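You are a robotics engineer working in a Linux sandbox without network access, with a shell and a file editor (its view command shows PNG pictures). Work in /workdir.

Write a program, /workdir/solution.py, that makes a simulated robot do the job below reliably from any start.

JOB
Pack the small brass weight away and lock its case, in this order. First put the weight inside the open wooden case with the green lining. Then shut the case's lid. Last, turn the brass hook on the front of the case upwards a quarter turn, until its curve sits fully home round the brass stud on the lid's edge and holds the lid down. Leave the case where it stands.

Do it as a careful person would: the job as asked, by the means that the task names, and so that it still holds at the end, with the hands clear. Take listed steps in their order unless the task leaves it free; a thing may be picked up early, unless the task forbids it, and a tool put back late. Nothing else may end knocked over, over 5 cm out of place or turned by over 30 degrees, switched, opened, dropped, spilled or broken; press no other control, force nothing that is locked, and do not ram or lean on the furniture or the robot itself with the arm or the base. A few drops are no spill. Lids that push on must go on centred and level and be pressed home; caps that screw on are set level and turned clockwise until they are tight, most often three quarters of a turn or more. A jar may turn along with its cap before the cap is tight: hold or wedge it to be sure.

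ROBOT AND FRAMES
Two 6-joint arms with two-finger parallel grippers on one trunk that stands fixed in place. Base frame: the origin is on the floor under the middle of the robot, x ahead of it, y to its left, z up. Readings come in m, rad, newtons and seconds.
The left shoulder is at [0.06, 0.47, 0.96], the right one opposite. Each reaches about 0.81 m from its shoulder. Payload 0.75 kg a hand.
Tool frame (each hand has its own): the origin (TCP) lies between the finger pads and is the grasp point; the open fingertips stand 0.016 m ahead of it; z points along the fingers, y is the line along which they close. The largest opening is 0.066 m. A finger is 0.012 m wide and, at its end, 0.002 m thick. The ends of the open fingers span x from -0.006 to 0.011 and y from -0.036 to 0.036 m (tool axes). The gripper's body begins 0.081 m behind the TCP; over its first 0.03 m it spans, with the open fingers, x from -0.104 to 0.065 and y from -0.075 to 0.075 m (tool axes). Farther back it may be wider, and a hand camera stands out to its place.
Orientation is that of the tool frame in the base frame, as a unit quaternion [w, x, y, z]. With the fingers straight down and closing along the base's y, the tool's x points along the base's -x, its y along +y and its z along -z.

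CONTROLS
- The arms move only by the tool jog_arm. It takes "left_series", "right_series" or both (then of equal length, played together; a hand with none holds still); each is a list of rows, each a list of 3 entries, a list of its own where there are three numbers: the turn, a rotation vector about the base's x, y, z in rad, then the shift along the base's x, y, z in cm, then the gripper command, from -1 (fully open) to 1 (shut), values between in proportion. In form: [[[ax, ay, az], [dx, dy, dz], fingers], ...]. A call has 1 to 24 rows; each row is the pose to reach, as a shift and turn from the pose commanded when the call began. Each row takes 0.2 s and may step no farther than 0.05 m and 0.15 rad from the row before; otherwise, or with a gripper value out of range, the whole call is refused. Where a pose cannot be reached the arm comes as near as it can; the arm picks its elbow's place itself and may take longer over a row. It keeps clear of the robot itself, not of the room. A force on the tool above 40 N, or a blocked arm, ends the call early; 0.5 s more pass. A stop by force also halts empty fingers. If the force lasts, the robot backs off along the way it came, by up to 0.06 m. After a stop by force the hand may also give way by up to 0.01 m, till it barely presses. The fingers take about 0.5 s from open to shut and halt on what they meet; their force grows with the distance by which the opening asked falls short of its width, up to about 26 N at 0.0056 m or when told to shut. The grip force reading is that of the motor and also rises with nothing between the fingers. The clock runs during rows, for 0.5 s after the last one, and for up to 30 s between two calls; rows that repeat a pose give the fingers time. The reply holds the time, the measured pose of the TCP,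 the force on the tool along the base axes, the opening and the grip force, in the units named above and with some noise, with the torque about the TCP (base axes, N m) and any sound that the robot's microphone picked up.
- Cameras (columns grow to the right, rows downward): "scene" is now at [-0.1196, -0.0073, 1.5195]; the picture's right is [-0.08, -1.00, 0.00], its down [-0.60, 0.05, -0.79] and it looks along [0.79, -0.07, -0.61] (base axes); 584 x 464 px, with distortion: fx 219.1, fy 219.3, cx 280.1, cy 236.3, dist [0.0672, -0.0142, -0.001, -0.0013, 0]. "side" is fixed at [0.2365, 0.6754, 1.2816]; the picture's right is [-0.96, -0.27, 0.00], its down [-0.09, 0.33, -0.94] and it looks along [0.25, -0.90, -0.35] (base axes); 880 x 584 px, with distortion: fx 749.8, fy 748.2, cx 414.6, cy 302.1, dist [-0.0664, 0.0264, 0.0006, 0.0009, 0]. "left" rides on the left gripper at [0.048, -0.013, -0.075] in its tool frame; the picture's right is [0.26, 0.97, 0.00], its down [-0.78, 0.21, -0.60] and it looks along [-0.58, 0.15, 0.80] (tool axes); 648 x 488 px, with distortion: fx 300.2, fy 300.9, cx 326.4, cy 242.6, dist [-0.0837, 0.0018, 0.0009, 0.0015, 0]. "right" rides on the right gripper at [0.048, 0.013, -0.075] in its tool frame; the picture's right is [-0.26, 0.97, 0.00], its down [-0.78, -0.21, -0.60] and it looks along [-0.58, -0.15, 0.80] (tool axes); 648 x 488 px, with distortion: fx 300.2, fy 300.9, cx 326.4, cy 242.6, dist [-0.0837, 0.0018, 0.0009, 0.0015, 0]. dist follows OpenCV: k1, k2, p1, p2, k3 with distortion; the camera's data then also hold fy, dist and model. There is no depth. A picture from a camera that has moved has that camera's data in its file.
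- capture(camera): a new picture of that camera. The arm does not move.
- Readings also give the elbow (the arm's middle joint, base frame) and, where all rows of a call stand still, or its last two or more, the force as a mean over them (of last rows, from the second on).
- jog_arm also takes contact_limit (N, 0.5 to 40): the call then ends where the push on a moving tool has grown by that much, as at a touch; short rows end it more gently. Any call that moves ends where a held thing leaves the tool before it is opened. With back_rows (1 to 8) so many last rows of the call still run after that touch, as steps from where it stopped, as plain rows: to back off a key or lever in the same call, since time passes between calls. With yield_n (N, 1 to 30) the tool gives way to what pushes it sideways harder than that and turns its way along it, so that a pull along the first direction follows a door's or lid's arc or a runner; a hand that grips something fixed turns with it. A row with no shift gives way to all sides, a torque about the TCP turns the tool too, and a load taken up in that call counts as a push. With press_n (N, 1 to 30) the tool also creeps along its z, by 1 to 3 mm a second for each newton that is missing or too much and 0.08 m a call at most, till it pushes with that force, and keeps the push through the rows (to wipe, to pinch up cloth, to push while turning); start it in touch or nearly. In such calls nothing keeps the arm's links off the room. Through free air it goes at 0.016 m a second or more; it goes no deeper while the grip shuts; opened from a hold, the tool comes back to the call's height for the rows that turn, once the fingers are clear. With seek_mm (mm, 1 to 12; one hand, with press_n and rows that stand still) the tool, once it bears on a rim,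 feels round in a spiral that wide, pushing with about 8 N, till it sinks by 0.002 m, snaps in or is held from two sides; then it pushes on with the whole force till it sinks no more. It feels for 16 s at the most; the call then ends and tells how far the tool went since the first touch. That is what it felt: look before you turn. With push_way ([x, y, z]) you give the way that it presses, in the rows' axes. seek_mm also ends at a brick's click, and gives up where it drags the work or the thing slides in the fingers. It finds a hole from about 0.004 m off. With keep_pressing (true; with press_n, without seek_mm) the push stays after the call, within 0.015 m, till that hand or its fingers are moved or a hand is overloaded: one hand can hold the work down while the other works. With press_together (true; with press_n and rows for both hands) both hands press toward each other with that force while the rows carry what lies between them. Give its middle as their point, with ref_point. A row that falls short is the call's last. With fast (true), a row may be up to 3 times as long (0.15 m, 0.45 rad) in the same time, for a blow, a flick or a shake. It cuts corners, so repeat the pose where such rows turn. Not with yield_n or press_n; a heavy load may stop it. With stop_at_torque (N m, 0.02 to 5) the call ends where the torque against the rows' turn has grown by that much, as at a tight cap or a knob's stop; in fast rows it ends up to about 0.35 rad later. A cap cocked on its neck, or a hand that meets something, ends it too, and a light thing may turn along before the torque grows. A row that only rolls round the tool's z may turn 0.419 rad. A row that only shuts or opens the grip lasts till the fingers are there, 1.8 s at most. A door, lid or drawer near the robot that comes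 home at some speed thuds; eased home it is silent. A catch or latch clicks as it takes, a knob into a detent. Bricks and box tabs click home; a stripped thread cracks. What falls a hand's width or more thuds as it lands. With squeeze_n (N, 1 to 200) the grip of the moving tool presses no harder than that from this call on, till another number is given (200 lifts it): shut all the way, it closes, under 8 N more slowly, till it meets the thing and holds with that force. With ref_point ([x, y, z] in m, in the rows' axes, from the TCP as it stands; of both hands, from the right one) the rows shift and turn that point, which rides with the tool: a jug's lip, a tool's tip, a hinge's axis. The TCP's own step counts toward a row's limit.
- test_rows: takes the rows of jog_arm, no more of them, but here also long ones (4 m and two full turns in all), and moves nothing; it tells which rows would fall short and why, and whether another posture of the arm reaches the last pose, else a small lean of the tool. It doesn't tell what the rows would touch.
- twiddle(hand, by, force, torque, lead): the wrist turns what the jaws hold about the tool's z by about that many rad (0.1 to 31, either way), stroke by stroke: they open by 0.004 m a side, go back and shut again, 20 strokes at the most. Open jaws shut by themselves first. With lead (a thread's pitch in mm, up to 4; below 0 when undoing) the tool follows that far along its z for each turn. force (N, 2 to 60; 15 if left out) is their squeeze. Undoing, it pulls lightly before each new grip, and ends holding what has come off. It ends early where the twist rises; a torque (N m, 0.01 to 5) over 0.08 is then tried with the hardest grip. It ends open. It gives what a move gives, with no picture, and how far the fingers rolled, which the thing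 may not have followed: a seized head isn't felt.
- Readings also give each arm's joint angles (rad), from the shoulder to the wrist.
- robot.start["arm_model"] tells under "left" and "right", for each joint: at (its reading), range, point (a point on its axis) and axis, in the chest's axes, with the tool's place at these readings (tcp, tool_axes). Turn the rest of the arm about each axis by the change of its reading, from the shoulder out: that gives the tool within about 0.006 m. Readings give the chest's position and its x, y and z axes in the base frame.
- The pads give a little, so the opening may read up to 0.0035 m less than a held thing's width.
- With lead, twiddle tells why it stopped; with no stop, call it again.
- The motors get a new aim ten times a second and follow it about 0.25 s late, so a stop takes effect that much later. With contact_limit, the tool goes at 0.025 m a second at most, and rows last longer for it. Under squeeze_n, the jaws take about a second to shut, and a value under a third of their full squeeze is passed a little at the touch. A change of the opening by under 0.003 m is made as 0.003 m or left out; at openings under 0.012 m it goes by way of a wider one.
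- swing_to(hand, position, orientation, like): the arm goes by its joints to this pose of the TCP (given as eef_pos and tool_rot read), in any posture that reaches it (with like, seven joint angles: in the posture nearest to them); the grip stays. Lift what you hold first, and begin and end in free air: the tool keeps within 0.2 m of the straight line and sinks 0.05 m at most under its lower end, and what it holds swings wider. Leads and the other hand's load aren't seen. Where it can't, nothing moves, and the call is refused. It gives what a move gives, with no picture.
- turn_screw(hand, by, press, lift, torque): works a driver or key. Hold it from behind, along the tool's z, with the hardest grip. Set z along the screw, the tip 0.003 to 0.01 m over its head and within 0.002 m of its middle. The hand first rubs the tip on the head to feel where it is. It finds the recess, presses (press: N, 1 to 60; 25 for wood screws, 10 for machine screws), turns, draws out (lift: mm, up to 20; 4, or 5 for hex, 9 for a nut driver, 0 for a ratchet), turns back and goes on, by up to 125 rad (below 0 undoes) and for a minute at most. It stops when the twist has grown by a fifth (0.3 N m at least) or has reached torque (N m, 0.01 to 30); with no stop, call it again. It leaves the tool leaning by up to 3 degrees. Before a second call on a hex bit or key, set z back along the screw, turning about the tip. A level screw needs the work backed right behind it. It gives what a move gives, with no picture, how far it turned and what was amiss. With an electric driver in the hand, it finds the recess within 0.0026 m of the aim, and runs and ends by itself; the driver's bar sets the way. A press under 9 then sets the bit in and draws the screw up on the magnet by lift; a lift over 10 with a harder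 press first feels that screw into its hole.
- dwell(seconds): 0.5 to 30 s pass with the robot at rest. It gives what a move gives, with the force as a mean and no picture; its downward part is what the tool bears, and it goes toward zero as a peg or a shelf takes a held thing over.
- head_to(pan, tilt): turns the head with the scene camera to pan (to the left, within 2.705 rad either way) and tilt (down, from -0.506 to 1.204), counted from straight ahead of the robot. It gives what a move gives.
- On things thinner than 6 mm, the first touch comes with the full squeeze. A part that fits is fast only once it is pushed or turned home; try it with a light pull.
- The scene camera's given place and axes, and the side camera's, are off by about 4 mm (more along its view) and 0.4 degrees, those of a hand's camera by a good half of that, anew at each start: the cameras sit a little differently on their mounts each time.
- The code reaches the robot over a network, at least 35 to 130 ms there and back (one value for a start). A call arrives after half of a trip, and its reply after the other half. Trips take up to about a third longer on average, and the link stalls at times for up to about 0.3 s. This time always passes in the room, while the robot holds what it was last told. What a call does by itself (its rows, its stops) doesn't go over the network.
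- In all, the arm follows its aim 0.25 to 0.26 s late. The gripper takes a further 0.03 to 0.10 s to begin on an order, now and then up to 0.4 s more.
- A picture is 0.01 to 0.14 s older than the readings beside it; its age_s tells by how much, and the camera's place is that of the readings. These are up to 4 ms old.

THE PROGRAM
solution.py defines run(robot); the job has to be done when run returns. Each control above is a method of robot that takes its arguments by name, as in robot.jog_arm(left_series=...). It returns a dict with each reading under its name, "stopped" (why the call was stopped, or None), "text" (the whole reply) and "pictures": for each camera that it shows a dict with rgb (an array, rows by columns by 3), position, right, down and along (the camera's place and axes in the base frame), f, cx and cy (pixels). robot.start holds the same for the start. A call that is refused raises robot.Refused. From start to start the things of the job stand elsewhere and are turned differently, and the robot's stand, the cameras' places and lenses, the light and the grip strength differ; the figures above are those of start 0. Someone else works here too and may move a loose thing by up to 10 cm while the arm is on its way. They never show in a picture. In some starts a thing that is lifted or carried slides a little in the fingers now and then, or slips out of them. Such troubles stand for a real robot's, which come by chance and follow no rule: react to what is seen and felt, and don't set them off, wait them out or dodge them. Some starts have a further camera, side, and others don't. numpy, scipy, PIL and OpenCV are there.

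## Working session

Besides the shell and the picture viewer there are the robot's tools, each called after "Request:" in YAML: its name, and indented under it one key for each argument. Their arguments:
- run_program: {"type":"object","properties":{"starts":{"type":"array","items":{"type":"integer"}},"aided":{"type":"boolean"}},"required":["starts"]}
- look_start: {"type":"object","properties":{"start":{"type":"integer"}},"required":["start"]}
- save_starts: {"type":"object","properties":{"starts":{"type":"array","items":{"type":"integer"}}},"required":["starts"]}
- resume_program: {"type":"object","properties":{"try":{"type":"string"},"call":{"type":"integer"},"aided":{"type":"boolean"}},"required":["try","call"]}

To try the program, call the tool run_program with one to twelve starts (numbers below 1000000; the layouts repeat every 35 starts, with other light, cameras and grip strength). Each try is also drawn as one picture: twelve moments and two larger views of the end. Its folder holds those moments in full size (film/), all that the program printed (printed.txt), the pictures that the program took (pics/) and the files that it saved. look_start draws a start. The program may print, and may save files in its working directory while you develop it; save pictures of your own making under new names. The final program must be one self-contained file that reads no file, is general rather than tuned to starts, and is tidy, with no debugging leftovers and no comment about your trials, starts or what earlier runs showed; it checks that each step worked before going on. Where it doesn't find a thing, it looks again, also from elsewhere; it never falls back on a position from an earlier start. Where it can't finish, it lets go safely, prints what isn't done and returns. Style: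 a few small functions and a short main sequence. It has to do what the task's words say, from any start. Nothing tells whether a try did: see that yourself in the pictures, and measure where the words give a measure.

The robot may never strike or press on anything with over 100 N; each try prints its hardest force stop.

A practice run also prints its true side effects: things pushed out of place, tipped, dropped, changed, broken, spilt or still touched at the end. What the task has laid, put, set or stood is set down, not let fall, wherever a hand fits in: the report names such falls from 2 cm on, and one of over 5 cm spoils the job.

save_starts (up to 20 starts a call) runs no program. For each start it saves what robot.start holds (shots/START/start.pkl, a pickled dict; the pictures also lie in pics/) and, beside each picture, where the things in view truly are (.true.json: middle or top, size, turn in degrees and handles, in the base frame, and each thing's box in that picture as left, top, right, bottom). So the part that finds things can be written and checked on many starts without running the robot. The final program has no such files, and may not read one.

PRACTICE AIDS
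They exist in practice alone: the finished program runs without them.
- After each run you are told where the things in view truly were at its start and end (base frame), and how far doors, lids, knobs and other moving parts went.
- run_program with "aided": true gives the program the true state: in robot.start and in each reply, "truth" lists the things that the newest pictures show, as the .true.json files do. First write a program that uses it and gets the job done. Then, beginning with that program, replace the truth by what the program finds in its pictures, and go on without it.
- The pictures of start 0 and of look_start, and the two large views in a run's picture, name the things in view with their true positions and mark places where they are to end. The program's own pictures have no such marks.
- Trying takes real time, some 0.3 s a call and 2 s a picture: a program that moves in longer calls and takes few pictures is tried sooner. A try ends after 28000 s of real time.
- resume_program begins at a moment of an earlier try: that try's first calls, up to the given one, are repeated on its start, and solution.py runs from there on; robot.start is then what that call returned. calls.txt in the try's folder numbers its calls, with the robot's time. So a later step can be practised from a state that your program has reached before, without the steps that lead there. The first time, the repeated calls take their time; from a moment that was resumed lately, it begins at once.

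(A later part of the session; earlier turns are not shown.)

```bash
cd /workdir && cat core.py
```

```text
"""Pack the brass weight into its case, shut the lid and turn the hook home."""
import itertools

import cv2
import numpy as np
from scipy.ndimage import gaussian_filter1d, map_coordinates
from scipy.optimize import differential_evolution
from scipy.spatial import ConvexHull
from scipy.spatial.transform import Rotation

MM = 0.001
inv, norm = np.linalg.inv, np.linalg.norm


class Trouble(Exception):
    """A step cannot be finished."""


# ---------------------------------------------------------------- geometry

def turn(axis, degrees):
    return Rotation.from_rotvec(np.radians(degrees) * np.eye(3)["xyz".index(axis)]).as_matrix()


def frame(position=(0, 0, 0), rotation=np.eye(3)):
    pose = np.eye(4)
    pose[:3, :3], pose[:3, 3] = rotation, position
    return pose


def nudge(step):
    """The pose made of a shift and a rotation vector."""
    return frame(step[:3], Rotation.from_rotvec(step[3:]).as_matrix())


def carry(pose, points):
    return np.asarray(points, float) @ pose[:3, :3].T + pose[:3, 3]


def unit(vectors):
    return vectors / norm(vectors, axis=-1, keepdims=True)


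def way(start, end):
    """Shift and rotation vector that lead from one pose to another."""
    return np.r_[end[:3, 3] - start[:3, 3], Rotation.from_matrix(end[:3, :3] @ start[:3, :3].T).as_rotvec()]


def between(start, end, stride=0.018):
    """Poses along the straight line, without the first."""
    step = way(start, end)
    count = int(max(norm(step[:3]) / stride, norm(step[3:]) / (4 * stride))) + 1
    return [frame(start[:3, 3] + step[:3] * s, nudge(step * s)[:3, :3] @ start[:3, :3])
            for s in np.arange(1, count + 1) / count]


def through(poses, stride=0.018):
    """Poses along straight lines from each of these to the next."""
    return [pose for ends in zip(poses, poses[1:]) for pose in between(*ends, stride)]


def pointing(heading, tilt, roll=0):
    """Tool axes with the fingers swung from straight down by `tilt` towards `heading`."""
    return turn("z", heading) @ turn("y", -tilt) @ np.diag([-1.0, 1, -1]) @ turn("z", roll)


def holding(point, at, rotation):
    """The tool pose that brings a point of the tool to a place."""
    return frame(at - rotation @ point, rotation)


def drawn_back(pose, amount):
    """The pose moved up and back along the fingers."""
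    return frame((0, 0, 0.5 * amount)) @ pose @ frame((0, 0, -0.6 * amount))


def corners(low, high):
    return np.array(list(itertools.product(*zip(low, high))))


def drum(radius, low, high):
    """The rims of an upright cylinder given in millimetres."""
    return np.array([turn("z", a) @ (radius, 0, z) for a in range(0, 360, 20) for z in (low, high)]) * MM


def spread(vertices, spacing):
    """Points all over the convex body with these vertices."""
    points = np.vstack([np.linspace(a, b, int(norm(a - b) / spacing) + 2)
                        for a, b in itertools.combinations(vertices, 2)])
    keep = np.unique(np.round(points / spacing), axis=0, return_index=True)[1]
    return np.vstack([vertices, points[keep]])


# ---------------------------------------------------------------- shapes
# Case axes: origin under its middle, x towards the hinge, y to the left, z up.

HINGE = np.array([55, 0, 44]) * MM
LINING = 7.5 * MM
HOOK_PIVOT = np.array([-55, -45, 26]) * MM
WEIGHT_RADIUS = 7 * MM

# The boxes as they look (rounded edges make them a little small): low, high, wooden, on the lid.
LOOKS = [(np.array(low) * MM, np.array(high) * MM, wooden, on_lid) for low, high, wooden, on_lid in [
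    ((-54.8, -100, 0), (-46.9, 100, 42.2), True, False),
    ((46.9, -100, 0), (54.8, 100, 42.2), True, False),
    ((-54.8, -100, 0), (54.8, -92.1, 42.2), True, False),
    ((-54.8, 92.1, 0), (54.8, 100, 42.2), True, False),
    ((-109.7, -100, 1.8), (0, 100, 13), True, True),
    ((-46.9, -92.1, 7.5), (46.9, 92.1, 7.501), False, False),
    ((-54.9, 19.8, 11.8), (-54.8, 90.7, 30.5), False, False)]]
SEAM = (np.array([-54.7, -99.9, 40]) * MM, np.array([54.7, 99.9, 48]) * MM, True, False)  # under the shut lid

# Brass fittings on the case (hook, hinges) and on the lid (tab and stud), generously.
FITTINGS = np.array([[(-64, -81, 14), (-55, -37, 62)], [(49, -100, 40), (61, 100, 50)]]) * MM
LID_FITTINGS = np.array([(-120, -50, 0), (-108, 14, 14)]) * MM

# The weight about the middle of its body, and the faces of the open hook and of the stud about the pivot.
WEIGHT = [drum(7, -7, 6), drum(2, 6, 10), drum(4, 10, 13.5)]
HOOK = [drum(6, 6.5, 7.5) @ turn("y", 90), corners((-6, -33.5, -10), (-5, 4, -4)) * MM,
        corners((-6, -33.5, -4), (-5, -25.5, 6)) * MM]
STUD = corners((-8, -2.5, 20), (-7, 2.5, 25)) * MM

# One finger in the tool's axes, y counted from its pad, and the rest of the hand.
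FINGER = np.array([(0, 0, 16), (10, 0, 16), (0, 2, 16), (10, 2, 16), (-26, 7, -55), (-26, 27, -55),
                   (-19, 27, -37), (28, 6, -37), (28, 27, -37), (30, 7, -47), (30, 27, -47),
                   (-20, 7, -70), (-20, 27, -70), (20, 7, -70), (20, 27, -70)]) * MM
FINGER_POINTS = spread(FINGER, 6 * MM)
FINGER_OUTLINE = np.array([[(-15, 4, -25), (0, 0, 16)], [(0, 0, 16), (9.7, 0, 16)],
                           [(9.7, 2, 16), (17, 17.4, -20)]]) * MM
FINGER_BOXES = np.array([[(-11, 0, -15), (16, 15, 16)], [(-26, 3, -70), (30, 27, -15)]]) * MM
HAND_BOXES = np.array([[(-21, -75, -97), (21, 75, -69)], [(20, -25, -92), (62, 25, -68)],
                       [(-104, -22, -132), (-55, 22, -87)], [(-55, -25, -200), (30, 25, -97)]]) * MM
HAND_POINTS = np.vstack([spread(corners(*box), 12 * MM) for box in HAND_BOXES])

# The loose cover to the left of the case and the instrument under it, from the near corner of its hem (base axes).
COVER = ConvexHull(MM * np.array([(0, 0, 0), (-90, 73, 124), (67, -15, 124), (-35, 32, 150), (-10, 52, 270),
                                  (-35, 92, 260), (20, 112, 340), (-50, 210, 30), (-5, 300, 0), (400, 20, 0),
                                  (400, 20, 150), (400, 300, 0), (400, 112, 400)])).equations
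INSTRUMENT = np.array([(35, 85, 0), (450, 200, 400)]) * MM
OUT_OF_THE_WAY = np.array([2, 2, 0])


def fingers_at(points, width):
    """Both fingers' points for a given opening."""
    one = points + (0, width / 2, 0)
    return one, one * (1, -1, 1)


def hand_boxes(pose, width):
    """A hand as obstacles."""
    fingers = [np.sort(box, axis=0) for part in FINGER_BOXES for box in fingers_at(part, width)]
    return [(pose, *box) for box in [*fingers, *HAND_BOXES]]


def lid_pose(degrees):
    return frame(HINGE, turn("y", degrees))


def gap(points, low, high):
    """How far the nearest of the points is from a box; below 0 if it is inside."""
    beyond = np.maximum(low - points, points - high)
    return (norm(np.maximum(beyond, 0), axis=1) + np.minimum(beyond.max(1), 0)).min()


def box_edges():
    """Points along the edges of the case's boxes, their directions, and whether they are on the lid."""
    rows = []
    for low, high, _, on_lid in LOOKS:
        ends = corners(low, np.where(high - low < MM, low, high))
        for a, b in itertools.combinations(np.unique(ends, axis=0), 2):
            if np.count_nonzero(a - b) == 1:
                rows += [(*p, *unit(b - a), on_lid) for p in np.linspace(a, b, int(norm(b - a) / 0.003) + 1)[1:-1]]
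    rows = np.array(rows)
    return rows[:, :3], rows[:, 3:6], rows[:, 6:] > 0


EDGE_POINTS, EDGE_WAYS, EDGE_ON_LID = box_edges()


def edge_points(lid):
    return np.where(EDGE_ON_LID, carry(lid_pose(lid), EDGE_POINTS), EDGE_POINTS)


def cast(lid, eye, rays):
    """How far each ray goes before it meets the case, and whether it meets wood."""
    depth, wood = np.full(len(rays), np.inf), np.zeros(len(rays))
    for low, high, wooden, on_lid in LOOKS + [SEAM] * int(lid < 10):
        pose = lid_pose(lid) if on_lid else np.eye(4)
        origin, slopes = carry(inv(pose), eye), rays @ pose[:3, :3] + 1e-12
        a, b = (low - origin) / slopes, (high - origin) / slopes
        near, far = np.minimum(a, b).max(1), np.maximum(a, b).min(1)
        hit = (near <= far) & (near > 0) & (near < depth)
        depth[hit], wood[hit] = near[hit], wooden
    return depth, wood


def outline(lid, eye, focal):
    """The edge points seen with wood on one side only, and a pixel's step towards the wood."""
    rays = edge_points(lid) - eye
    along = np.where(EDGE_ON_LID, EDGE_WAYS @ turn("y", lid).T, EDGE_WAYS)
    aside = unit(np.cross(along, rays)) * norm(rays, axis=1, keepdims=True) / focal
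    sides = [cast(lid, eye, rays + s * aside)[1] - cast(lid, eye, rays - s * aside)[1] for s in (0.1, 1, 3)]
    side = np.trunc(np.mean(sides, axis=0))
    chosen = np.flatnonzero((side != 0) & (cast(lid, eye, rays)[0] > 0.997))
    return chosen, (aside * side[:, None])[chosen]


# ---------------------------------------------------------------- pictures

class Picture:
    """A colour-balanced picture with its lens; `hidden` marks what the fingers cover."""

    def __init__(self, data):
        self.pose = frame(data["position"], np.column_stack([data["right"], data["down"], data["along"]]))
        self.focal = np.array([data["f"], data.get("fy", data["f"])])
        self.centre = np.array([data["cx"], data["cy"]])
        self.dist = np.array(data.get("dist", np.zeros(5)), float)
        rgb = cv2.GaussianBlur(data["rgb"].astype(np.float32), (0, 0), 0.7)
        samples = rgb[::4, ::4].reshape(-1, 3)
        samples = samples[(samples.max(1) < 240) & (samples.min(1) > 25)]
        tints = samples / samples.mean(1, keepdims=True)
        self.rgb = rgb / np.median(tints[np.ptp(tints, axis=1) < 0.35], axis=0)
        self.hidden = np.zeros(rgb.shape[:2], np.uint8)

    def pixels(self, points):
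        """Where points given in the camera's axes appear."""
        x, y = np.moveaxis(points[..., :2] / np.maximum(points[..., 2:], 0.002), -1, 0)
        k1, k2, p1, p2, k3 = self.dist
        r = np.minimum(x * x + y * y, 3.5)
        gain = 1 + k1 * r + k2 * r ** 2 + k3 * r ** 3
        bent = [x * gain + 2 * p1 * x * y + p2 * (r + 2 * x * x), y * gain + 2 * p2 * x * y + p1 * (r + 2 * y * y)]
        return np.stack(bent, -1) * self.focal + self.centre

    def ray(self, pixel):
        flat = (np.array([[pixel]], float) - self.centre) / self.focal
        return np.append(cv2.undistortPoints(flat, np.eye(3), self.dist)[0, 0], 1)

    def silhouette(self, bodies):
        """A mask of convex bodies given by points in the camera's axes."""
        mask = np.zeros_like(self.hidden)
        for points in bodies:
            spots = self.pixels(points[points[:, 2] > 0.005])
            if len(spots):
                cv2.fillConvexPoly(mask, cv2.convexHull(np.round(spots).astype(np.int32)), 1)
        return mask

    def warmth(self):
        return self.rgb @ (0.7, 0.3, -1.0)

    def woodiness(self):
        """1 on light brown wood, -1 on grey and on red, 0 where hidden."""
        r, g, b = np.moveaxis(self.rgb, -1, 0)
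        wood = (r - b > 0.25 * r + 5) & (g - b > 0.35 * (r - b)) & (r > 1.1 * g)
        return np.where(self.hidden, 0, 2.0 * wood - 1).astype(np.float32)

    def brassiness(self, least_yellow=0.6):
        """1 on brass, -1 on wood and on grey, 0 where hidden."""
        r, g, b = np.moveaxis(self.rgb, -1, 0)
        warm, yellow = (r - b) / (r + g + b + 20) - 0.1, (g - b) / np.maximum(r - b, 1) - least_yellow
        return np.where(self.hidden, 0, np.clip(np.minimum(warm, yellow) / 0.04, -1, 1)).astype(np.float32)

    def edges(self, image, spots, normals, reach):
        """Along each normal, the offset of the steepest rise of `image`, and its weight (nan: not in view)."""
        steps = np.arange(-reach - 3, reach + 3.1, 0.5)
        where = np.moveaxis(spots[:, None] + steps[:, None] * normals[:, None], -1, 0)[::-1]
        covered = map_coordinates(self.hidden, where, order=0, cval=1) > 0
        profile = np.where(covered, np.nan, map_coordinates(image, where, order=1))
        blur = 2 + reach / 8
        rise = np.nan_to_num(2.5 * blur * gaussian_filter1d(profile, blur, order=1, truncate=3), nan=-1)
        best = np.clip(np.argmax(rise * (1 - 0.5 * (steps / steps[-1]) ** 2), axis=1), 1, len(steps) - 2)
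        before, peak, after = (rise[np.arange(len(spots)), best + i] for i in (-1, 0, 1))
        offsets = steps[best] + np.clip((before - after) / np.minimum(before - 2 * peak + after, -1e-6), -2, 2) / 4
        clear = (peak > 6) & (before > 0) & (after > 0) & (np.abs(offsets) <= reach)
        return offsets, np.where(covered[:, len(steps) // 2], np.nan, clear * np.minimum(peak / 30, 1))


def adjust(project, goals, normals, weights, scale, state, prior, information):
    """Robust Gauss-Newton steps that draw projected points onto their goals, along the normals."""
    def misses(values):
        return ((project(values) - goals) * normals).sum(1)

    for _ in range(3):
        miss = misses(state)
        slopes = np.column_stack([(misses(state + 1e-5 * e) - miss) / 1e-5 for e in np.eye(len(state))])
        weighted = slopes.T * np.nan_to_num(weights) / (scale ** 2 + miss ** 2) / 8
        total = weighted @ slopes + information
        state = state - np.linalg.solve(total, weighted @ miss + information @ (state - prior))
    return state, total, np.where(weights > 0, np.abs(misses(state)), np.inf)


def best_shift(evidence, mask, reach):
    """The shift in pixels that lays the mask over the most evidence, and the mean evidence there."""
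    x, y, width, height = cv2.boundingRect(mask)
    if not width:
        return np.zeros(2), -1
    window = np.pad(evidence, reach)[y:y + height + 2 * reach, x:x + width + 2 * reach]
    scores = cv2.matchTemplate(window, np.float32(mask[y:y + height, x:x + width]), cv2.TM_CCORR)
    _, score, _, place = cv2.minMaxLoc(scores)
    return np.array(place) - reach, score / mask.sum()


# ---------------------------------------------------------------- belief

class Belief:
    """A Kalman filter over the case (x, y, z, yaw, lid), the head camera's error and the joints' errors."""

    PARTS = {"scene": slice(5, 11), "left": slice(11, 17), "right": slice(17, 23)}

    def __init__(self, rough_place):
        joints = [0.025, 0.015, 0.015, 0.07, 0.035, 0.04]
        self.state = np.r_[rough_place, 0, np.radians(100), np.zeros(18)]
        self.spread = np.diag(np.r_[0.3, 0.3, 0.01, 0.3, 0.02, 0.004, 0.004, 0.006, [0.007] * 3, joints, joints] ** 2)
        self.cover, self.weight_lifted = OUT_OF_THE_WAY, False

    @property
    def case(self):
        return frame(self.state[:3], turn("z", np.degrees(self.state[3])))

    @property
    def lid(self):
        return np.degrees(self.state[4])

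    def obstacles(self, lid=None):
        """Boxes to keep off. The raised lid gets more room, as it would tip the case."""
        lid = self.lid if lid is None else lid
        case, on_top, room = self.case, self.case @ lid_pose(lid), (8 if lid > 30 else 1) * MM
        boxes = [(on_top, low - room, high + room) if on_lid else (case, low - MM, high + MM)
< truncated lines 328-374 >
..._num(weights), r=np.where(matched, 0, 9), seen=np.isfinite(weights), share=share)
        self.debug['jump'] = (state - prior) @ information @ (state - prior)
        if share < (0.7 if search else 0.6) or (state - prior) @ information @ (state - prior) > 60:
            return False
        gain = self.spread[:, used] @ information
        self.state = self.state + gain @ (state - prior)
        self.spread = self.spread + gain @ (inv(total) - self.spread[np.ix_(used, used)]) @ gain.T
        return True


# ---------------------------------------------------------------- arms

JOINTS = [0, 1, 3, 4, 5, 6]
STICTION = np.array([0.003, 0.018, 0.006, 0.003, 0.004, 0.001])  # rad by which a joint trails its aim
STRETCHED = 0.85  # rad of the elbow
READY = np.array([0.7, 0.3, 1.4, 0, 1, 0])
DETOURS = [(0, 0, 0), (0.02, 0, 0.05), (0.05, 0, 0.13), (0.15, 0, 0.04), (0.15, 0, 0.14), (0.06, 0.07, 0.03)]
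OPEN = 0.066
FINGERTIPS = np.array([7.5, 0, 16]) * MM
WEIGHT_IN_HAND = corners((-4, -7, 0), (14, 7, 22)) * MM


class Arm:
    """One arm. Poses are true ones: the joints' errors and their friction are allowed for."""

    def __init__(self, robot, side, belief):
        self.robot, self.side, self.belief = robot, side, belief
        self.other, self.way_back = None, []
        self.sign = 1 if side == "left" else -1
        model = robot.start["arm_model"][side]
        chest = frame(robot.start["chest position"], np.transpose(robot.start["chest axes"]))
        self.rest, self.limits = np.array(model["at"])[JOINTS], np.array(model["range"])[JOINTS]
        self.points = carry(chest, np.array(model["point"])[JOINTS])
        self.axes = unit(np.array(model["axis"])[JOINTS] @ chest[:3, :3].T)
        self.tool = chest @ frame(model["tcp"], Rotation.from_matrix(np.transpose(model["tool_axes"])).as_matrix())
        self.slack, self.opening, self.joints = np.zeros(6), OPEN, self.rest
        self.read(robot.start)
        self.given_mount, self.mount_error, self.gauged = None, np.zeros(6), False
        self.mount_information = np.diag(np.array([0.0025] * 3 + [0.004] * 3) ** -2)

    @property
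    def errors(self):
        return self.belief.state[Belief.PARTS[self.side]]

    @property
    def pose(self):
        return self.chain(self.joints + self.errors)[0]

    @property
    def mount(self):
        return self.given_mount @ nudge(self.mount_error)

    @property
    def holds_weight(self):
        return bool(self.opening == 0 and 0.007 < self.width < 0.023)

    def bearing(self, point):
        """The heading from the shoulder to a point."""
        return np.degrees(np.arctan2(*(point - self.points[1])[1::-1]))

    def chain(self, joints):
        """The tool's pose, and each joint's point and axis, at these angles."""
        pose, points, axes = np.eye(4), [], []
        turns = Rotation.from_rotvec(self.axes * (joints - self.rest)[:, None]).as_matrix()
        for point, axis, rotation in zip(self.points, self.axes, turns):
            points.append(carry(pose, point))
            axes.append(pose[:3, :3] @ axis)
            pose = pose @ frame(point - rotation @ point, rotation)
        return pose @ self.tool, np.array(points), np.array(axes)

    def solve(self, pose, joints):
        """The angles near `joints` that give the pose, or None."""
        for _ in range(30):
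            now, points, axes = self.chain(joints)
            error = way(now, pose)
            if norm(error) < 5e-5:
                return joints
            slopes = np.hstack([np.cross(axes, now[:3, 3] - points), axes]).T
            step = np.linalg.solve(slopes.T @ slopes + 1e-6 * np.eye(6), slopes.T @ error)
            joints = joints + step / max(1, np.abs(step).max() / 0.5)
        return None

    def trim(self, pose, joints, tip):
        """Angles that bring the tip to its place without the shoulder, which is too sticky for small moves."""
        weights = np.repeat([1, 0.02], 3)
        for _ in range(4):
            now, points, axes = self.chain(joints)
            slopes = (np.hstack([np.cross(axes, carry(now, tip) - points), axes]) * weights).T * (1, 0, 1, 1, 1, 1)
            joints = joints + np.linalg.lstsq(slopes, way(now @ frame(tip), pose @ frame(tip)) * weights, rcond=None)[0]
        return joints

    def stretch(self, pose):
        """The share of its reach that the arm needs for a pose."""
        shoulder, elbow, wrist = self.points[[1, 2, 4]]
        return norm(carry(pose @ inv(self.tool), wrist) - shoulder) / (norm(elbow - shoulder) + norm(wrist - elbow))

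    def posture(self, pose):
        """The angles that give the pose with the wrist bent its usual way, or None."""
        joints = self.solve(pose, READY) if self.stretch(pose) < 0.995 else None
        if joints is None:
            return None
        if np.sin(joints[4]) < 0:
            joints = joints * (1, 1, 1, 1, -1, 1) + np.pi * np.array([0, 0, 0, 1, 0, 1])
        return (joints + np.pi) % (2 * np.pi) - np.pi

    def risk(self, joints, width, obstacles):
        """About 1 at a touch, a stretched arm, a straight wrist or a joint's stop, and far less well away."""
        pose, points, _ = self.chain(joints)
        parts = [(carry(pose, np.vstack(fingers_at(FINGER_POINTS, width))), 0, 0.003),
                 (carry(pose, HAND_POINTS), 0, 0.006), (np.linspace(points[2], points[4], 12), 0.035, 0.008)]
        gaps = [(gap((part - place[:3, 3]) @ place[:3, :3], low, high) - girth) / scale
                for place, low, high in obstacles for part, girth, scale in parts]
        cover_gap = min(self.belief.cover_gap(part) - girth for part, girth, _ in parts)
        margins = np.r_[joints - self.limits[:, 0], self.limits[:, 1] - joints, joints[4] - 0.15, joints[2] - 0.7]
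        return np.exp(-np.clip(np.r_[gaps, margins / 0.1], -5, 20)).sum() + 0.8 * np.logaddexp(0, -cover_gap / 0.018)

    def risks(self, poses, width, lids=None, extra=()):
        """The risks along a path of poses, with the lid at the given angles; huge if the path is out of reach."""
        stretch, joints, found = max(map(self.stretch, poses)), None, []
        for pose, lid in zip(poses, lids or [None] * len(poses)):
            joints = None if stretch > 0.995 else self.solve(pose, joints) if found else self.posture(pose)
            if joints is None:
                return [1e4 * stretch]
            found.append(self.risk(joints, width, [*self.belief.obstacles(lid), *extra]))
        return found

    def hazard(self, poses, width, extra=()):
        return max(self.risks(poses, width, extra=extra))

    def detours(self, pose):
        """The pose, and the same drawn in towards the shoulder, swung to the right and raised by various amounts."""
        inwards = unit((self.points[1] - pose[:3, 3]) * (1, 1, 0))
        return [frame(inwards * back + np.cross((0, 0, right), inwards) + (0, 0, up)) @ pose
                for back, right, up in DETOURS]

    def route(self, pose):
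        """The safest of several ways to a pose, as joint angles."""
        leave, arrive = ([self.posture(stop) for stop in self.detours(end)] for end in (self.pose, pose))
        routes = []
        for stops in itertools.product([self.joints + self.errors], leave, arrive, arrive[:1]):
            if all(stop is not None for stop in stops):
                counts = np.abs(np.diff(stops, axis=0) * (2, 2, 2, 1, 1, 1)).max(1) / 0.09 + 1.99
                routes.append(np.vstack([np.linspace(a, b, int(n)) for a, b, n in zip(stops, stops[1:], counts)]))
        if not routes:
            raise Trouble("a pose is out of reach")
        obstacles = [(place, np.subtract(low, 0.008), np.add(high, 0.008))
                     for place, low, high in self.belief.obstacles() + hand_boxes(self.other.pose, self.other.width)]
        return min(routes, key=lambda route: sum(self.risk(joints, self.width, obstacles) + 0.003
                                                 for joints in np.unique(route.round(3), axis=0)))

    def read(self, reply):
        joints = np.array(reply[self.side + "_joint angles"])[JOINTS]
        pose = frame(reply[self.side + "_eef_pos"], self.chain(joints)[0][:3, :3])
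        finer = self.solve(pose, joints)
        joints = joints if finer is None else finer
        moved = np.abs(joints - self.joints)
        self.belief.loosen(Belief.PARTS[self.side], np.minimum(0.2 * moved, 0.0015) + 0.003 * moved)
        self.joints, self.width = joints, reply[self.side + "_grip_width"]
        self.force = np.array(reply[self.side + "_wrist_force"])

    def send(self, aims, most_slack=STICTION):
        """Play joint aims as rows, and keep track of how far the aim leads the joints."""
        commanded = self.chain(self.joints + self.slack)[0]
        steps = [way(commanded, self.chain(aim)[0]) for aim in aims]
        rows = [[s[3:].tolist(), (100 * s[:3]).tolist(), 1 - 2 * self.opening / OPEN] for s in steps]
        reply = self.robot.jog_arm(**{self.side + "_series": rows})
        self.read(reply)
        stopped = reply["stopped"] or ("out of reach" in reply["text"] and "out of reach")
        self.slack = np.clip(aims[-1] - self.joints, -most_slack, most_slack) * (not stopped)
        if stopped:
            raise Trouble(f"the {self.side} arm stopped short: {stopped}")

    def send_through(self, aims):
        """A stretched arm reads its own friction as a force, so go on from where that stops it."""
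        for tries_left in range(5, -1, -1):
            try:
                return self.send(aims)
            except Trouble:
                if not tries_left or self.joints[2] > STRETCHED:
                    raise
                aims = aims[np.argmin(norm(aims - self.joints, axis=1)):]

    def play(self, postures):
        """Pass through the postures, with each joint's aim leading it by its friction."""
        before, aims = self.joints + self.errors, []
        lead = np.clip(self.slack, -STICTION, STICTION) * (1, 0, 1, 1, 1, 1)
        for joints in postures:
            lead = np.where(np.abs(joints - before) > 4e-4, STICTION * np.sign(joints - before), lead)
            start, aim = aims[-1] if aims else self.joints + self.slack, joints - self.errors + lead
            step = way(self.chain(start)[0], self.chain(aim)[0])
            aims += list(np.linspace(start, aim, int(max(norm(step[:3]) / 0.04, norm(step[3:]) / 0.12)) + 2)[1:])
            before = joints
        while aims:
            self.send_through(aims[:22] + aims[:22][-1:])
            aims = aims[22:]

    def follow(self, poses, tip=FINGERTIPS, shoulder_play=0.025):
        """Pass through the poses; the shoulder rests if they need less of it than `shoulder_play`."""
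        postures = [self.joints + self.errors]
        for pose in poses:
            postures.append(self.solve(pose, postures[-1]))
            if postures[-1] is None:
                raise Trouble("a pose is out of reach")
        if max(abs(joints[1] - postures[0][1]) for joints in postures) < shoulder_play:
            postures[1:] = [self.trim(pose, postures[0], tip) for pose in poses]
        self.play(postures[1:])

    def move(self, pose, within=0.002, tip=FINGERTIPS, stride=0.015):
        """Go straight to a pose and correct until the tip is that near."""
        for _ in range(5):
            if norm(carry(pose, tip) - carry(self.pose, tip)) < within:
                break
            self.follow(between(self.pose, pose, stride), tip)

    def travel(self, pose, within=0.01):
        self.play(self.route(pose))
        self.move(pose, within)

    def shove(self, shift):
        """Shift the aim, wherever the hand is held up: the soft joints turn that into a push."""
        aim = self.solve(frame(shift) @ self.chain(self.joints + self.slack)[0], self.joints)
        if aim is None:
            raise Trouble("a pose is out of reach")
        self.send(np.linspace(self.joints + self.slack, aim, 4)[1:], most_slack=np.inf)

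    def grip(self, opening):
        self.opening = opening
        self.send([self.joints + self.slack] * 3, most_slack=np.inf)

    def capture(self):
        picture = Picture(self.robot.capture(camera=self.side)["pictures"][self.side])
        if self.given_mount is None:
            self.given_mount = inv(self.chain(self.joints)[0]) @ picture.pose
        joints = self.solve(picture.pose @ inv(self.given_mount), self.joints)
        picture.joints = self.joints if joints is None else joints
        return picture

    def gauge_mount(self, picture):
        """Find where the camera truly sits on the hand, from the fingertips' outline."""
        shares = [np.linspace(0, 1, n)[1:-1, None] for n in (26, 8, 26)]
        points = np.vstack([a + (b - a) * s for (a, b), s in zip(FINGER_OUTLINE, shares)])
        along = np.vstack([unit(b - a) + 0 * s for (a, b), s in zip(FINGER_OUTLINE, shares)])
        points, ahead, inside = (np.vstack(fingers_at(p, self.width))
                                 for p in (points, points + 1e-4 * along, 0 * points + (0.003, 0.004, 0)))

        def project(error, which=points):
            return picture.pixels(carry(inv(self.given_mount @ nudge(error)), which))

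        brightness = 90 * np.log(picture.rgb.mean(2) + 30)
        error = self.mount_error
        for reach in (20, 12, 8, 5, 3, 3):
            spots = project(error)
            normals = unit(project(error, ahead) - spots)[:, ::-1] * (1, -1)
            normals *= np.sign(((spots - project(error, inside)) * normals).sum(1, keepdims=True))
            offsets, weights = picture.edges(brightness, spots, normals, reach)
            error, total, misses = adjust(project, spots + offsets[:, None] * normals, normals, weights,
                                          max(reach / 5, 0.5), error, self.mount_error, self.mount_information)
        if np.mean(misses < 1.5) > 0.7:
            self.mount_error, self.mount_information, self.gauged = error, total, True
            self.belief.loosen(Belief.PARTS[self.side], 0.004)

    def look(self, search=0, gauge=False):
        """Take a picture and match the case in it. `camera` is where it was truly taken from."""
        picture = self.capture()
        if gauge:
            self.gauge_mount(picture)

        def camera_for(errors):
            return self.chain(picture.joints + errors)[0] @ self.mount

        across = inv(camera_for(self.errors)) @ self.other.pose
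        hands = [carry(inv(self.mount), finger) for finger in fingers_at(FINGER_POINTS, self.width)]
        hands += [carry(inv(self.mount), WEIGHT_IN_HAND)] * self.holds_weight
        hands += [carry(across, part) for part in [*fingers_at(FINGER, self.other.width),
                                                   *(corners(*box) for box in HAND_BOXES)]]
        picture.hidden = cv2.dilate(picture.silhouette(hands), np.ones((13, 13), np.uint8))
        picture.matched = self.belief.fit(picture, self.side, camera_for, search)
        picture.camera = camera_for(self.errors)
        return picture
```

```bash
cd /workdir && sed -n 322,380p core.py
```

```text
    def obstacles(self, lid=None):
        """Boxes to keep off. The raised lid gets more room, as it would tip the case."""
        lid = self.lid if lid is None else lid
        case, on_top, room = self.case, self.case @ lid_pose(lid), (8 if lid > 30 else 1) * MM
        boxes = [(on_top, low - room, high + room) if on_lid else (case, low - MM, high + MM)
                 for low, high, _, on_lid in LOOKS[:6]]
        return boxes + [(on_top, *LID_FITTINGS), (case, (-2, -2, -1), (2, 2, 0)), (frame(self.cover), *INSTRUMENT),
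                        (case, HOOK_PIVOT - (0.007, 0.034, 0.01), HOOK_PIVOT + 0.006)]

    def cover_gap(self, points):
        """Roughly how far the nearest of the points is from the cover; below 0 if it is inside."""
        return ((points - self.cover) @ COVER[:, :3].T + COVER[:, 3]).max(1).min()

    def expect_lid(self, degrees):
        self.state[4], self.spread[4], self.spread[:, 4] = np.radians(degrees), 0, 0
        self.loosen([4], 0.05)

    def loosen(self, part, amounts):
        index = np.arange(len(self.state))[part]
        self.spread[index, index] += np.square(amounts)

    def fit(self, picture, name, camera_for, search=0):
        """Match the case's outline in a picture and, if it fits, take in what that tells."""
        used = np.r_[0:5, self.PARTS[name]]
        state = prior = self.state[used]
        information = inv(self.spread[np.ix_(used, used)])

        def view(values):
            return inv(camera_for(values[5:])) @ frame(values[:3], turn("z", np.degrees(values[3])))

        def project(values, offset=0):
            return picture.pixels(carry(view(values), edge_points(np.degrees(values[4]))[chosen] + offset))

        warmth = picture.warmth()
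        for reach in ([None, None, 16, 12] if search else []) + [8, 5, 3, 3]:
            lid = np.degrees(state[4])
            chosen, inwards = outline(lid, inv(view(state))[:3, 3], picture.focal[0])
            spots = project(state)
            normals = unit(project(state, inwards) - spots + 1e-9)
            if reach:
                offsets, weights = picture.edges(warmth, spots, normals, reach)
                goals = spots + offsets[:, None] * normals
            else:
                points = carry(view(state), edge_points(lid))
                mask = picture.silhouette([points[EDGE_ON_LID[:, 0]], points[~EDGE_ON_LID[:, 0]]])
                goals = spots + best_shift(picture.woodiness(), mask, search)[0]
                weights = np.all(np.abs(spots - picture.centre) < picture.centre, axis=1) * 1.0
            state, total, misses = adjust(project, goals, normals, weights, max((reach or 60) / 5, 0.5),
                                          state, prior, information)
        matched = misses < np.maximum(1.5, 0.6 * MM / norm(inwards, axis=1))
        share = matched.sum() / max(np.isfinite(weights).sum(), 40)
        self.debug = dict(px=project(state), w=np.nan_to_num(weights), r=np.where(matched, 0, 9), seen=np.isfinite(weights), share=share)
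        self.debug['jump'] = (state - prior) @ information @ (state - prior)
        if share < (0.7 if search else 0.6) or (state - prior) @ information @ (state - prior) > 60:
            return False
        gain = self.spread[:, used] @ information
        self.state = self.state + gain @ (state - prior)
        self.spread = self.spread + gain @ (inv(total) - self.spread[np.ix_(used, used)]) @ gain.T
```

```bash
cd /workdir && cat job.py
```

```text
from core import *
TRUE = lambda arm: ''


# ---------------------------------------------------------------- looking

SEARCH_FROM = (0.5, 0, 0.85)  # straight ahead at the counter's height
HEM_HEIGHT = 0.027

# Poses in front of the case for the left hand (the right one mirrors them): place in mm, heading, tilt.
VIEWS = [((-240, 110, 240), -10, 0), ((-160, 60, 130), -15, 25), ((-100, 50, 90), -15, 40)]
SPARE_VIEWS = [((-120, 90, 90), -35, 35), ((-80, 30, 95), -10, 45)]
SEARCH_VIEWS = [((-40, 20, 140), -80, 38), ((-20, 20, 110), -65, 38), ((-130, 170, 170), 0, 15)]


def rest_pose(arm):
    return frame((0.25, 0.3 * arm.sign, 1.1), pointing(-20 * arm.sign, 0))


def spot_cover(picture, belief):
    """The near corner of the cover: the first pale corner that shows against the counter, left of the case."""
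    _, y, z = belief.case[:3, 3]
    ahead, aside = SEARCH_FROM[0] + np.arange(-0.1, 0.2, 0.004), y + np.arange(0.08, 0.54, 0.004)
    places = np.stack(np.meshgrid(ahead, aside, z), -1)[:, :, 0]
    pixels = np.float32(picture.pixels(carry(inv(picture.pose), places + (0, 0, HEM_HEIGHT))))
    pale = np.float32(np.log(picture.rgb.min(2) + 10))
    pale = cv2.blur(cv2.remap(pale, pixels, None, cv2.INTER_LINEAR, borderMode=cv2.BORDER_REPLICATE), (9, 9))
    contrast = pale[9:, 9:] - np.max([pale[:-9, 9:], pale[9:, :-9], pale[:-9, :-9]], axis=0)
    found, contrast = places[3:-6, 3:-6][contrast > 0.2], contrast[contrast > 0.2]
    return found[np.argmax(contrast - 3 * found[:, 1])] if len(found) else OUT_OF_THE_WAY


def find_case(arms):
    """With the hands out of the way, match the case in the head camera's picture, turning the head if need be."""
    stand_clear(arms)
    robot, belief = arms[0].robot, arms[0].belief
    lids = (belief.lid, 0, 100, 85, 70, 15)
    belief.loosen([0, 1, 3], 0.3)
    for head in (None, (0, 0.8), (0.35, 0.7), (-0.35, 0.7)):
        if head:
            robot.head_to(pan=head[0], tilt=head[1])
        picture = Picture(robot.capture(camera="scene")["pictures"]["scene"])
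        for lid in lids:
            belief.expect_lid(lid)
            if belief.fit(picture, "scene", lambda error: picture.pose @ nudge(error), search=200):
                belief.cover = spot_cover(picture, belief)
                return
    raise Trouble("the case is not to be seen")


def view(arm, place, heading, tilt, **options):
    """Look from a pose in front of the case, or from as near to it as is safe."""
    pose = arm.belief.case @ frame(np.multiply(place, (MM, arm.sign * MM, MM)), pointing(arm.sign * heading, tilt))
    inwards = unit((rest_pose(arm) - pose)[:3, 3] * (1, 1, 0))
    shift = min(np.arange(0, 0.16, 0.03), key=lambda s: arm.hazard([frame(s * inwards) @ pose], OPEN) + s)
    arm.travel(frame(shift * inwards) @ pose, 0.02)
    return arm.look(**options)


def study_case(arm):
    """Look at the case from far to near, which also shows the errors of the arm and of its camera."""
    withdraw(arm.other)
    pictures = []
    for place in VIEWS + SPARE_VIEWS:
        if place in VIEWS or not (arm.gauged and pictures[-1].matched):
            found = any(picture.matched for picture in pictures)
            pictures.append(view(arm, *place, search=0 if found else 80, gauge=place not in VIEWS[:2]))
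    if sum(picture.matched for picture in pictures) < 2:
        raise Trouble(f"the {arm.side} hand does not see the case where it should be")
    return pictures


def in_case(belief, point):
    return np.all(np.abs(carry(inv(belief.case), point)[:2]) < (0.047, 0.092))


def weight_place(picture, belief, pixel):
    """Where the weight's middle is if it shows at this pixel: on the lining, on the counter, or nowhere."""
    to_case = inv(belief.case) @ picture.camera
    eye, ray = to_case[:3, 3], to_case[:3, :3] @ picture.ray(pixel)
    for floor in (LINING, 0):
        point = eye + ray * (floor + WEIGHT_RADIUS - eye[2]) / min(ray[2], -1e-3)
        centre = carry(belief.case, point)
        free = cast(belief.lid, eye, [point - eye])[0] > 0.97
        if free and in_case(belief, centre) == (floor > 0) and norm(point) < 0.45 and point[0] < 0.3:
            return centre
    return None


def spot_weight(picture, belief):
    """The pose of the brass blob most like the weight, upright or lying, or None."""
    to_camera = inv(picture.camera)
    case, lid = to_camera @ belief.case, to_camera @ belief.case @ lid_pose(belief.lid)
    fittings = [carry(case, corners(*box)) for box in FITTINGS] + [carry(lid, corners(*LID_FITTINGS))]
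    floor, mouth = (picture.silhouette([carry(case, corners((-0.045, y, z), (0.045, y + 0.03, z)))
                                        for y in np.arange(-0.09, 0.07, 0.03)]) for z in (LINING, HINGE[2]))
    evidence = picture.brassiness(0.6 - 0.2 * floor * mouth) * (1 - picture.silhouette(fittings))
    blobs = cv2.morphologyEx(np.uint8(evidence > 0), cv2.MORPH_OPEN, np.ones((2, 2)))
    _, _, sizes, pixels = cv2.connectedComponentsWithStats(cv2.morphologyEx(blobs, cv2.MORPH_CLOSE, np.ones((5, 5))))
    found = []
    for area, pixel in zip(sizes[1:, cv2.CC_STAT_AREA], pixels[1:]):
        centre = weight_place(picture, belief, pixel) if area > 25 else None
        if centre is None:
            continue
        radius = picture.focal[0] * WEIGHT_RADIUS / carry(to_camera, centre)[2]
        if not 1.2 < area / radius ** 2 < 9:
            continue
        for bonus, rotation in [(0.1, np.eye(3))] + [(0, turn("z", a) @ turn("y", 90)) for a in range(0, 360, 20)]:
            mask = picture.silhouette([carry(to_camera @ frame(centre, rotation), part) for part in WEIGHT])
            shift, score = best_shift(evidence, mask, int(radius) + 2)
            place = weight_place(picture, belief, pixel + shift)
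            if place is not None and score > 0.3:
                found.append((score * mask.sum() / max(mask.sum(), area) + bonus, frame(place, rotation)))
    belief.scores = sorted(float(round(f[0], 2)) for f in found)[-2:]
    return max(found, key=lambda item: item[0])[1] if found else None


def search_views(arms):
    """Further pictures: along the inside of the case from both ends, and of the counter beside it."""
    for arm, place in itertools.product(arms, SEARCH_VIEWS):
        withdraw(arm.other)
        yield view(arm, *place)


def find_weight(arms, pictures):
    """The weight's pose from the pictures at hand, or else from further ones."""
    belief = arms[0].belief
    for picture in itertools.chain(pictures, search_views(arms)):
        weight = spot_weight(picture, belief)
        if weight is not None:
            return weight
    raise Trouble("the weight is not to be seen")


def hook_angle(picture, belief):
    """How far the hook is turned up, in degrees."""
    pivot = inv(picture.camera) @ belief.case @ frame(HOOK_PIVOT)
    evidence, angles = picture.brassiness(), np.arange(-4, 96)
    masks = (picture.silhouette([carry(pivot, STUD)] + [carry(pivot, part @ turn("x", a)) for part in HOOK])
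             for a in angles)
    scores = [best_shift(evidence, mask, 6)[1] for mask in masks]
    belief.scores = max(scores)
    if max(scores) < 0.2:
        raise Trouble("the hook is not to be seen")
    return angles[np.argmax(scores)]


def confirm_case(arm):
    """A picture that shows the case where it is believed to be, give or take a nudge."""
    arm.belief.loosen([0, 1, 3], [0.001, 0.001, 0.01])
    picture = arm.look()
    if not picture.matched:
        raise Trouble("the case is not as expected")
    return picture


def face_case(arm):
    """Park the other hand, and get this one's bearings from in front of the case."""
    withdraw(arm.other)
    arm.grip(OPEN)
    if not view(arm, *VIEWS[1], search=40).matched:
        raise Trouble("the case is not as expected")


def withdraw(arm):
    if norm(way(arm.pose, rest_pose(arm))[:3]) > 0.04:
        arm.travel(rest_pose(arm), 0.03)


# ---------------------------------------------------------------- planning

TOO_RISKY = 10


def cheapest(cost, *bounds):
    """The least cost within the bounds, and the values that give it."""
    found = differential_evolution(lambda values: cost(*values), bounds, maxiter=13 + len(bounds) ** 2,
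                                   popsize=7, seed=0, polish=False)
    return found.fun, *found.x


def safest(plans):
    """The rest of the plan whose first entry, its cost, is least, provided that it is safe enough."""
    cost, *plan = min(plans, key=lambda plan: plan[0], default=[np.inf])
    if cost > TOO_RISKY:
        raise Trouble("there is no safe way")
    print('cost', round(cost, 2))
    return plan


# ---------------------------------------------------------------- the weight

JAWS = 0.032
CARRY_HEIGHT = 0.062
RELAY = (-0.11, 0.04)  # where the weight is left for the other hand if no hand can take it all the way


def grasp_pose(centre, heading, tilt):
    return holding(FINGERTIPS, centre - (0, 0, 0.003), pointing(heading, tilt))


def carry_poses(belief, start, tilt, first, last, *spot):
    """Low poses that take the weight from `start` up, round the lid, above a spot and down."""
    x, y, _ = carry(inv(belief.case), start)
    aside = np.copysign(max(abs(y), 0.15), y) if x > HINGE[0] else y
    floor = LINING * in_case(belief, carry(belief.case, (*spot, 0)))
    places = [(*place, CARRY_HEIGHT) for place in ((x, y), (x, aside), (min(x, spot[0]), aside), spot)]
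    return [grasp_pose(carry(belief.case, place), heading, tilt)
            for place, heading in zip([*places, (*spot, floor + WEIGHT_RADIUS)], [first] * 3 + [last] * 2)]


def plan_transfer(arms, weight):
    """The arm, its tilt, its headings at the weight and at the goal, and the spot to set the weight on."""
    belief, centre, axis = arms[0].belief, weight[:3, 3], weight[:3, 2]
    plans = []
    for arm, tilt in itertools.product(arms, (12, 22, 32, 42, 52)):
        def pick_cost(heading):
            pose = grasp_pose(centre, heading, tilt)
            away = carry_poses(belief, centre, tilt, heading, heading, 0, 0)[:3]
            poses = [drawn_back(pose, 0.07), drawn_back(pose, 0.03), pose, *through(away, 0.04)]
            return arm.hazard(poses, JAWS) + 3 * (axis @ pose[:3, 1]) ** 2 + abs(heading - arm.bearing(centre)) / 1000

        def place_cost(heading, *spot):
            poses = carry_poses(belief, centre, tilt, first, heading, *spot)
            return arm.hazard(through(poses[2:], 0.06), JAWS) + 2 * norm(spot) + abs(heading - first) / 1000

        cost, first = cheapest(pick_cost, arm.bearing(centre) + np.array([-70, 70]))
        if cost < TOO_RISKY:
            cost += abs(tilt - 30) / 200
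            bearing = arm.bearing(belief.case[:3, 3])
            more, *rest = cheapest(place_cost, (bearing - 45, bearing + 45), (-0.022, 0.02), (-0.06, 0.06))
            plans.append((cost + more, arm, tilt, first, *rest))
            if norm(carry(inv(belief.case), centre)[:2] - RELAY) > 0.04:
                plans.append((cost + place_cost(bearing, *RELAY) + 2, arm, tilt, first, bearing, *RELAY))
    return safest(plans)


def approach_weight(arms, weight):
    """Bring the fingers round the weight, looking all the way. Returns the arm, the weight's place and the plan."""
    for _ in range(4):
        arm, tilt, heading, *rest = plan_transfer(arms, weight)
        print('plan', arm.side, tilt, np.round([heading, rest[0]]), np.array(rest[1:]) * 1e3)
        withdraw(arm.other)
        arm.grip(JAWS)
        arm.travel(drawn_back(grasp_pose(weight[:3, 3], heading, tilt), 0.07))
        for distance in (0.03, 0):
            planned, weight = weight, spot_weight(arm.look(), arm.belief)
            if weight is None:
                raise Trouble("the weight is gone from its place")
            print('weight', weight[:3, 3] * 1e3, weight[:3, 2], arm.belief.scores)
            if norm(way(planned, weight)[:3]) > 0.02:
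                break
            arm.move(drawn_back(grasp_pose(weight[:3, 3], heading, tilt), distance), 0.002, stride=0.008)
        else:
            return arm, weight[:3, 3], tilt, heading, *rest
    raise Trouble("the weight does not stay in its place")


def set_down(arm, pose):
    """Lower the weight until it stands, let go and rise."""
    arm.move(frame((0, 0, 0.008)) @ pose, 0.003, stride=0.01)
    arm.move(pose, stride=0.004)
    arm.shove((0, 0, -0.004))
    arm.belief.weight_lifted = False
    arm.grip(JAWS)
    arm.move(frame((0, 0, 0.05)) @ pose, 0.008, stride=0.01)


def transfer_weight(arms, weight):
    """Take the weight to its next place, and return the pose in which it is seen there."""
    arm, *plan = approach_weight(arms, weight)
    poses = carry_poses(arm.belief, *plan)
    arm.way_back = [*poses[2::-1], arm.pose]
    arm.grip(0)
    if not arm.holds_weight:
        raise Trouble("the fingers missed the weight")
    arm.belief.weight_lifted = True
    arm.move(poses[0], 0.004)
    arm.follow(through(poses[:4]))
    confirm_case(arm)
    poses = carry_poses(arm.belief, *plan)
    arm.move(poses[3], 0.004)
    if not arm.holds_weight:
        raise Trouble("the weight slipped")
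    set_down(arm, poses[4])
    weight = spot_weight(arm.look(), arm.belief)
    if weight is None:
        raise Trouble("the weight is not seen where it was put")
    print('placed', carry(inv(arm.belief.case), weight[:3, 3]) * 1e3, arm.belief.scores)
    return weight


def pack_weight(arms):
    """Put the weight in the case. If it has slipped in, try once to set it down properly."""
    belief = arms[0].belief
    pictures = study_case(arms[1])
    weight = find_weight(arms, study_case(arms[0]) + pictures)
    for _ in range(3):
        if in_case(belief, weight[:3, 3]) and not belief.weight_lifted:
            return
        belief.weight_lifted = False
        weight = transfer_weight(arms, weight)
    raise Trouble("the weight does not get into the case")


# ---------------------------------------------------------------- the lid

def straddle(arm, start, end, lid, overlap=0.014):
    """The pose with the lid's side edge between the open fingers, the hand turning from `start` to `end`."""
    rotation = nudge(way(frame(rotation=start), frame(rotation=end)) * (100 - lid) / 89)[:3, :3] @ start
    under, over = np.array([(0.005, -arm.sign * OPEN / 2, 0.016), (0.005, arm.sign * OPEN / 2, 0.016)]) \
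        @ rotation.T @ turn("y", lid)
    inner = max(arm.sign * under[1], arm.sign * over[1])
    place = (-0.087 - (under[0] + over[0]) / 2, arm.sign * (0.1 - overlap - inner), -0.011 - under[2])
    return arm.belief.case @ frame(carry(lid_pose(lid), place), rotation)


def plan_lid(arms):
    """The arm, and the hand's axes when the lid is open and when it is shut."""
    plans, lids = [], (100, 75, 50, 30, 11)
    for arm in arms:
        def axes(heading, tilt, roll, last_heading, last_tilt):
            return (pointing(-arm.sign * heading, tilt, arm.sign * roll),
                    pointing(-arm.sign * last_heading, last_tilt, arm.sign * 85))

        def cost(*values):
            risks = arm.risks([straddle(arm, *axes(*values), lid) for lid in lids], OPEN, lids)
            return sum(risks) / 2 + norm(np.subtract(values, (60, 75, 0, 55, 45))) / 200

        least, *values = cheapest(cost, (35, 85), (45, 90), (-25, 15), (25, 75), (30, 58))
        plans.append((least + (arm.side == "left"), arm, *axes(*values)))
    return safest(plans)


def shut_lid(arms):
    """Take the lid's side edge between the open fingers, lower it, and draw the fingers out sideways."""
    belief = arms[0].belief
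    if belief.lid < 30:
        return
    arm, start, end = plan_lid(arms)
    print('lid', arm.side, start[:, 2], end[:, 2])
    face_case(arm)
    lid = min(belief.lid, 100)
    arm.travel(frame(belief.case[:3, 0] * -0.01) @ straddle(arm, start, end, lid, -0.045), 0.005)
    arm.look()
    arm.move(straddle(arm, start, end, lid, -0.012), 0.003)
    arm.move(straddle(arm, start, end, lid), 0.003, stride=0.01)
    arm.follow([straddle(arm, start, end, angle) for angle in np.linspace(lid, 20, 20)[1:]])
    arm.move(straddle(arm, start, end, 11), stride=0.005)
    arm.follow([straddle(arm, start, end, 11, overlap) for overlap in np.arange(0.012, -0.02, -0.002)])
    belief.expect_lid(0)
    arm.move(drawn_back(arm.pose, 0.04), 0.01)
    face_case(arm)
    if belief.lid > 30:
        raise Trouble("the lid is not down")


# ---------------------------------------------------------------- the hook

# The corner of the lower finger's pad that lifts the hook, and its path in mm right of and above the pivot.
SHOVEL = np.array([0, OPEN / 2, 0.016])
SWEEP = [(26, -16), (27, -6), (27, 4), (24, 12), (18, 17), (11, 18), (6, 18), (6, 18)]


def shovel_pose(belief, heading, out, right, up):
    """The hand on its side, with the lower fingertip that many millimetres from the hook's pivot."""
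    out += 10 * np.sin(np.radians(max(heading, 0)))
    return belief.case @ holding(SHOVEL, HOOK_PIVOT + np.array([-out, -right, up]) * MM, pointing(heading, 62, -90))


def press_pose(belief, x, y, heading, tilt, roll, above):
    return belief.case @ holding(FINGERTIPS, np.array([x, y, 0.059 + above]), pointing(heading, tilt, roll))


def plan_hook(arms):
    """The arm that turns the hook and its heading, and where and how the other one bears on the lid."""
    belief = arms[0].belief
    plans = []
    for arm, roll in itertools.product(arms, (0, 40)):
        def sweep(heading):
            return [shovel_pose(belief, heading, 4, *place) for place in SWEEP[::3]]

        def press_cost(x, y, turned, tilt):
            leverage = max(0.17 / (0.1 - y), 0.11 / (0.065 - x))
            poses = [press_pose(belief, x, y, turned, tilt, roll, above) for above in (0.008, 0.05)]
            return arm.other.hazard(poses, 0, boxes) + 0.2 * leverage + tilt / 1000 + roll / 200

        cost, heading = cheapest(lambda heading: arm.hazard(sweep(heading), OPEN) + (heading / 12) ** 2, (-20, 18))
        if cost < TOO_RISKY:
            boxes = [box for pose in sweep(heading)[::2] for box in hand_boxes(pose, OPEN)]
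            more, *press = cheapest(press_cost, (-0.04, 0.03), (-0.083, 0.07), sorted((0, 95 * arm.sign)), (25, 70))
            plans.append((cost + more, arm, heading, [*press, roll]))
    return safest(plans)


def bear_down(arm, press):
    """Press the lid home and keep the case from tipping or sliding."""
    arm.grip(0)
    arm.travel(press_pose(arm.belief, *press, 0.05))
    arm.move(press_pose(arm.belief, *press, 0.004), 0.003, stride=0.008)
    for _ in range(9):
        if arm.force[2] > 24 or norm(arm.force) > 32:
            break
        arm.shove((0, 0, -0.008))
    arm.belief.expect_lid(0)
    print('press', arm.force, carry(inv(arm.belief.case) @ arm.pose, FINGERTIPS) * 1e3)


def sweep_hook(arm, heading):
    """Slide the fingertip under the hook's bar and take it round until it is home."""
    belief = arm.belief
    arm.move(shovel_pose(belief, heading, 14, *SWEEP[0]), tip=SHOVEL)
    confirm_case(arm)
    arm.move(shovel_pose(belief, heading, 9, *SWEEP[0]), 0.0015, SHOVEL)
    arm.move(shovel_pose(belief, heading, -0.5, *SWEEP[0]), 0.0015, SHOVEL, 0.004)
    for place in SWEEP[1:]:
        pose = shovel_pose(belief, heading, -0.5, *place)
        arm.follow(between(arm.pose, pose, 0.004), SHOVEL, shoulder_play=0.1)
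        print('sweep', place, TRUE(arm), (carry(inv(belief.case) @ arm.pose, SHOVEL) - HOOK_PIVOT) * 1e3 * (-1, -1, 1), arm.force)
    arm.move(shovel_pose(belief, heading, 15, 16, 18), 0.005, SHOVEL, 0.008)


def is_locked(arm, least_angle):
    """Whether a picture shows the hook turned up that far, with the lid shut."""
    angle = hook_angle(confirm_case(arm), arm.belief)
    print('angle', angle, round(arm.belief.scores, 2), round(arm.belief.lid, 1))
    if arm.belief.lid > 3.5:
        raise Trouble("the lid is not shut")
    return angle >= least_angle


def turn_hook(arms):
    """One hand holds the lid down while the other turns the stiff hook."""
    belief = arms[0].belief
    arm, heading, press = plan_hook(arms)
    print('hook', arm.side, round(heading), np.array(press) * (1e3, 1e3, 1, 1, 1))
    face_case(arm)
    arm.travel(shovel_pose(belief, heading, 45, 20, 5))
    confirm_case(arm)
    bear_down(arm.other, press)
    for _ in range(2):
        if is_locked(arm, 88):
            break
        sweep_hook(arm, heading)
        arm.move(shovel_pose(belief, heading, 35, 15, 5), 0.005)
    arm.other.move(press_pose(belief, *press, 0.05), 0.01)
    withdraw(arm.other)
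    if not is_locked(arm, 85):
        raise Trouble("the hook is not home")


# ---------------------------------------------------------------- the job

def stand_clear(arms):
    """Put back the weight if it is held, and park both hands."""
    for arm in arms:
        if arm.holds_weight:
            for pose in [arm.pose] + arm.way_back[:-1]:
                arm.move(frame((*pose[:2, 3], arm.way_back[0][2, 3]), pose[:3, :3]), 0.005)
            set_down(arm, arm.way_back[-1])
        if arm.pose[2, 3] < arm.belief.state[2] + 0.17:
            arm.move(drawn_back(arm.pose, 0.05), 0.015)
    for arm in arms:
        withdraw(arm)
        arm.grip(OPEN)


def persist(step, arms):
    """Try a step until it works, standing clear and looking afresh after each trouble."""
    for attempt in range(5):
        try:
            if attempt:
                find_case(arms)
            step(arms)
            return True
        except (Trouble, arms[0].robot.Refused) as trouble:
            print(f"{step.__name__}: {trouble}")
    return False


def run(robot):
    belief = Belief(SEARCH_FROM)
    left, right = arms = [Arm(robot, side, belief) for side in ("left", "right")]
    left.other, right.other = right, left
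    to_do = [find_case, pack_weight, shut_lid, turn_hook]
    while to_do and persist(to_do[0], arms):
        to_do.pop(0)
    persist(stand_clear, arms)
    print("Not done: " + ", ".join(step.__name__ for step in to_do) if to_do else "Done.")
```

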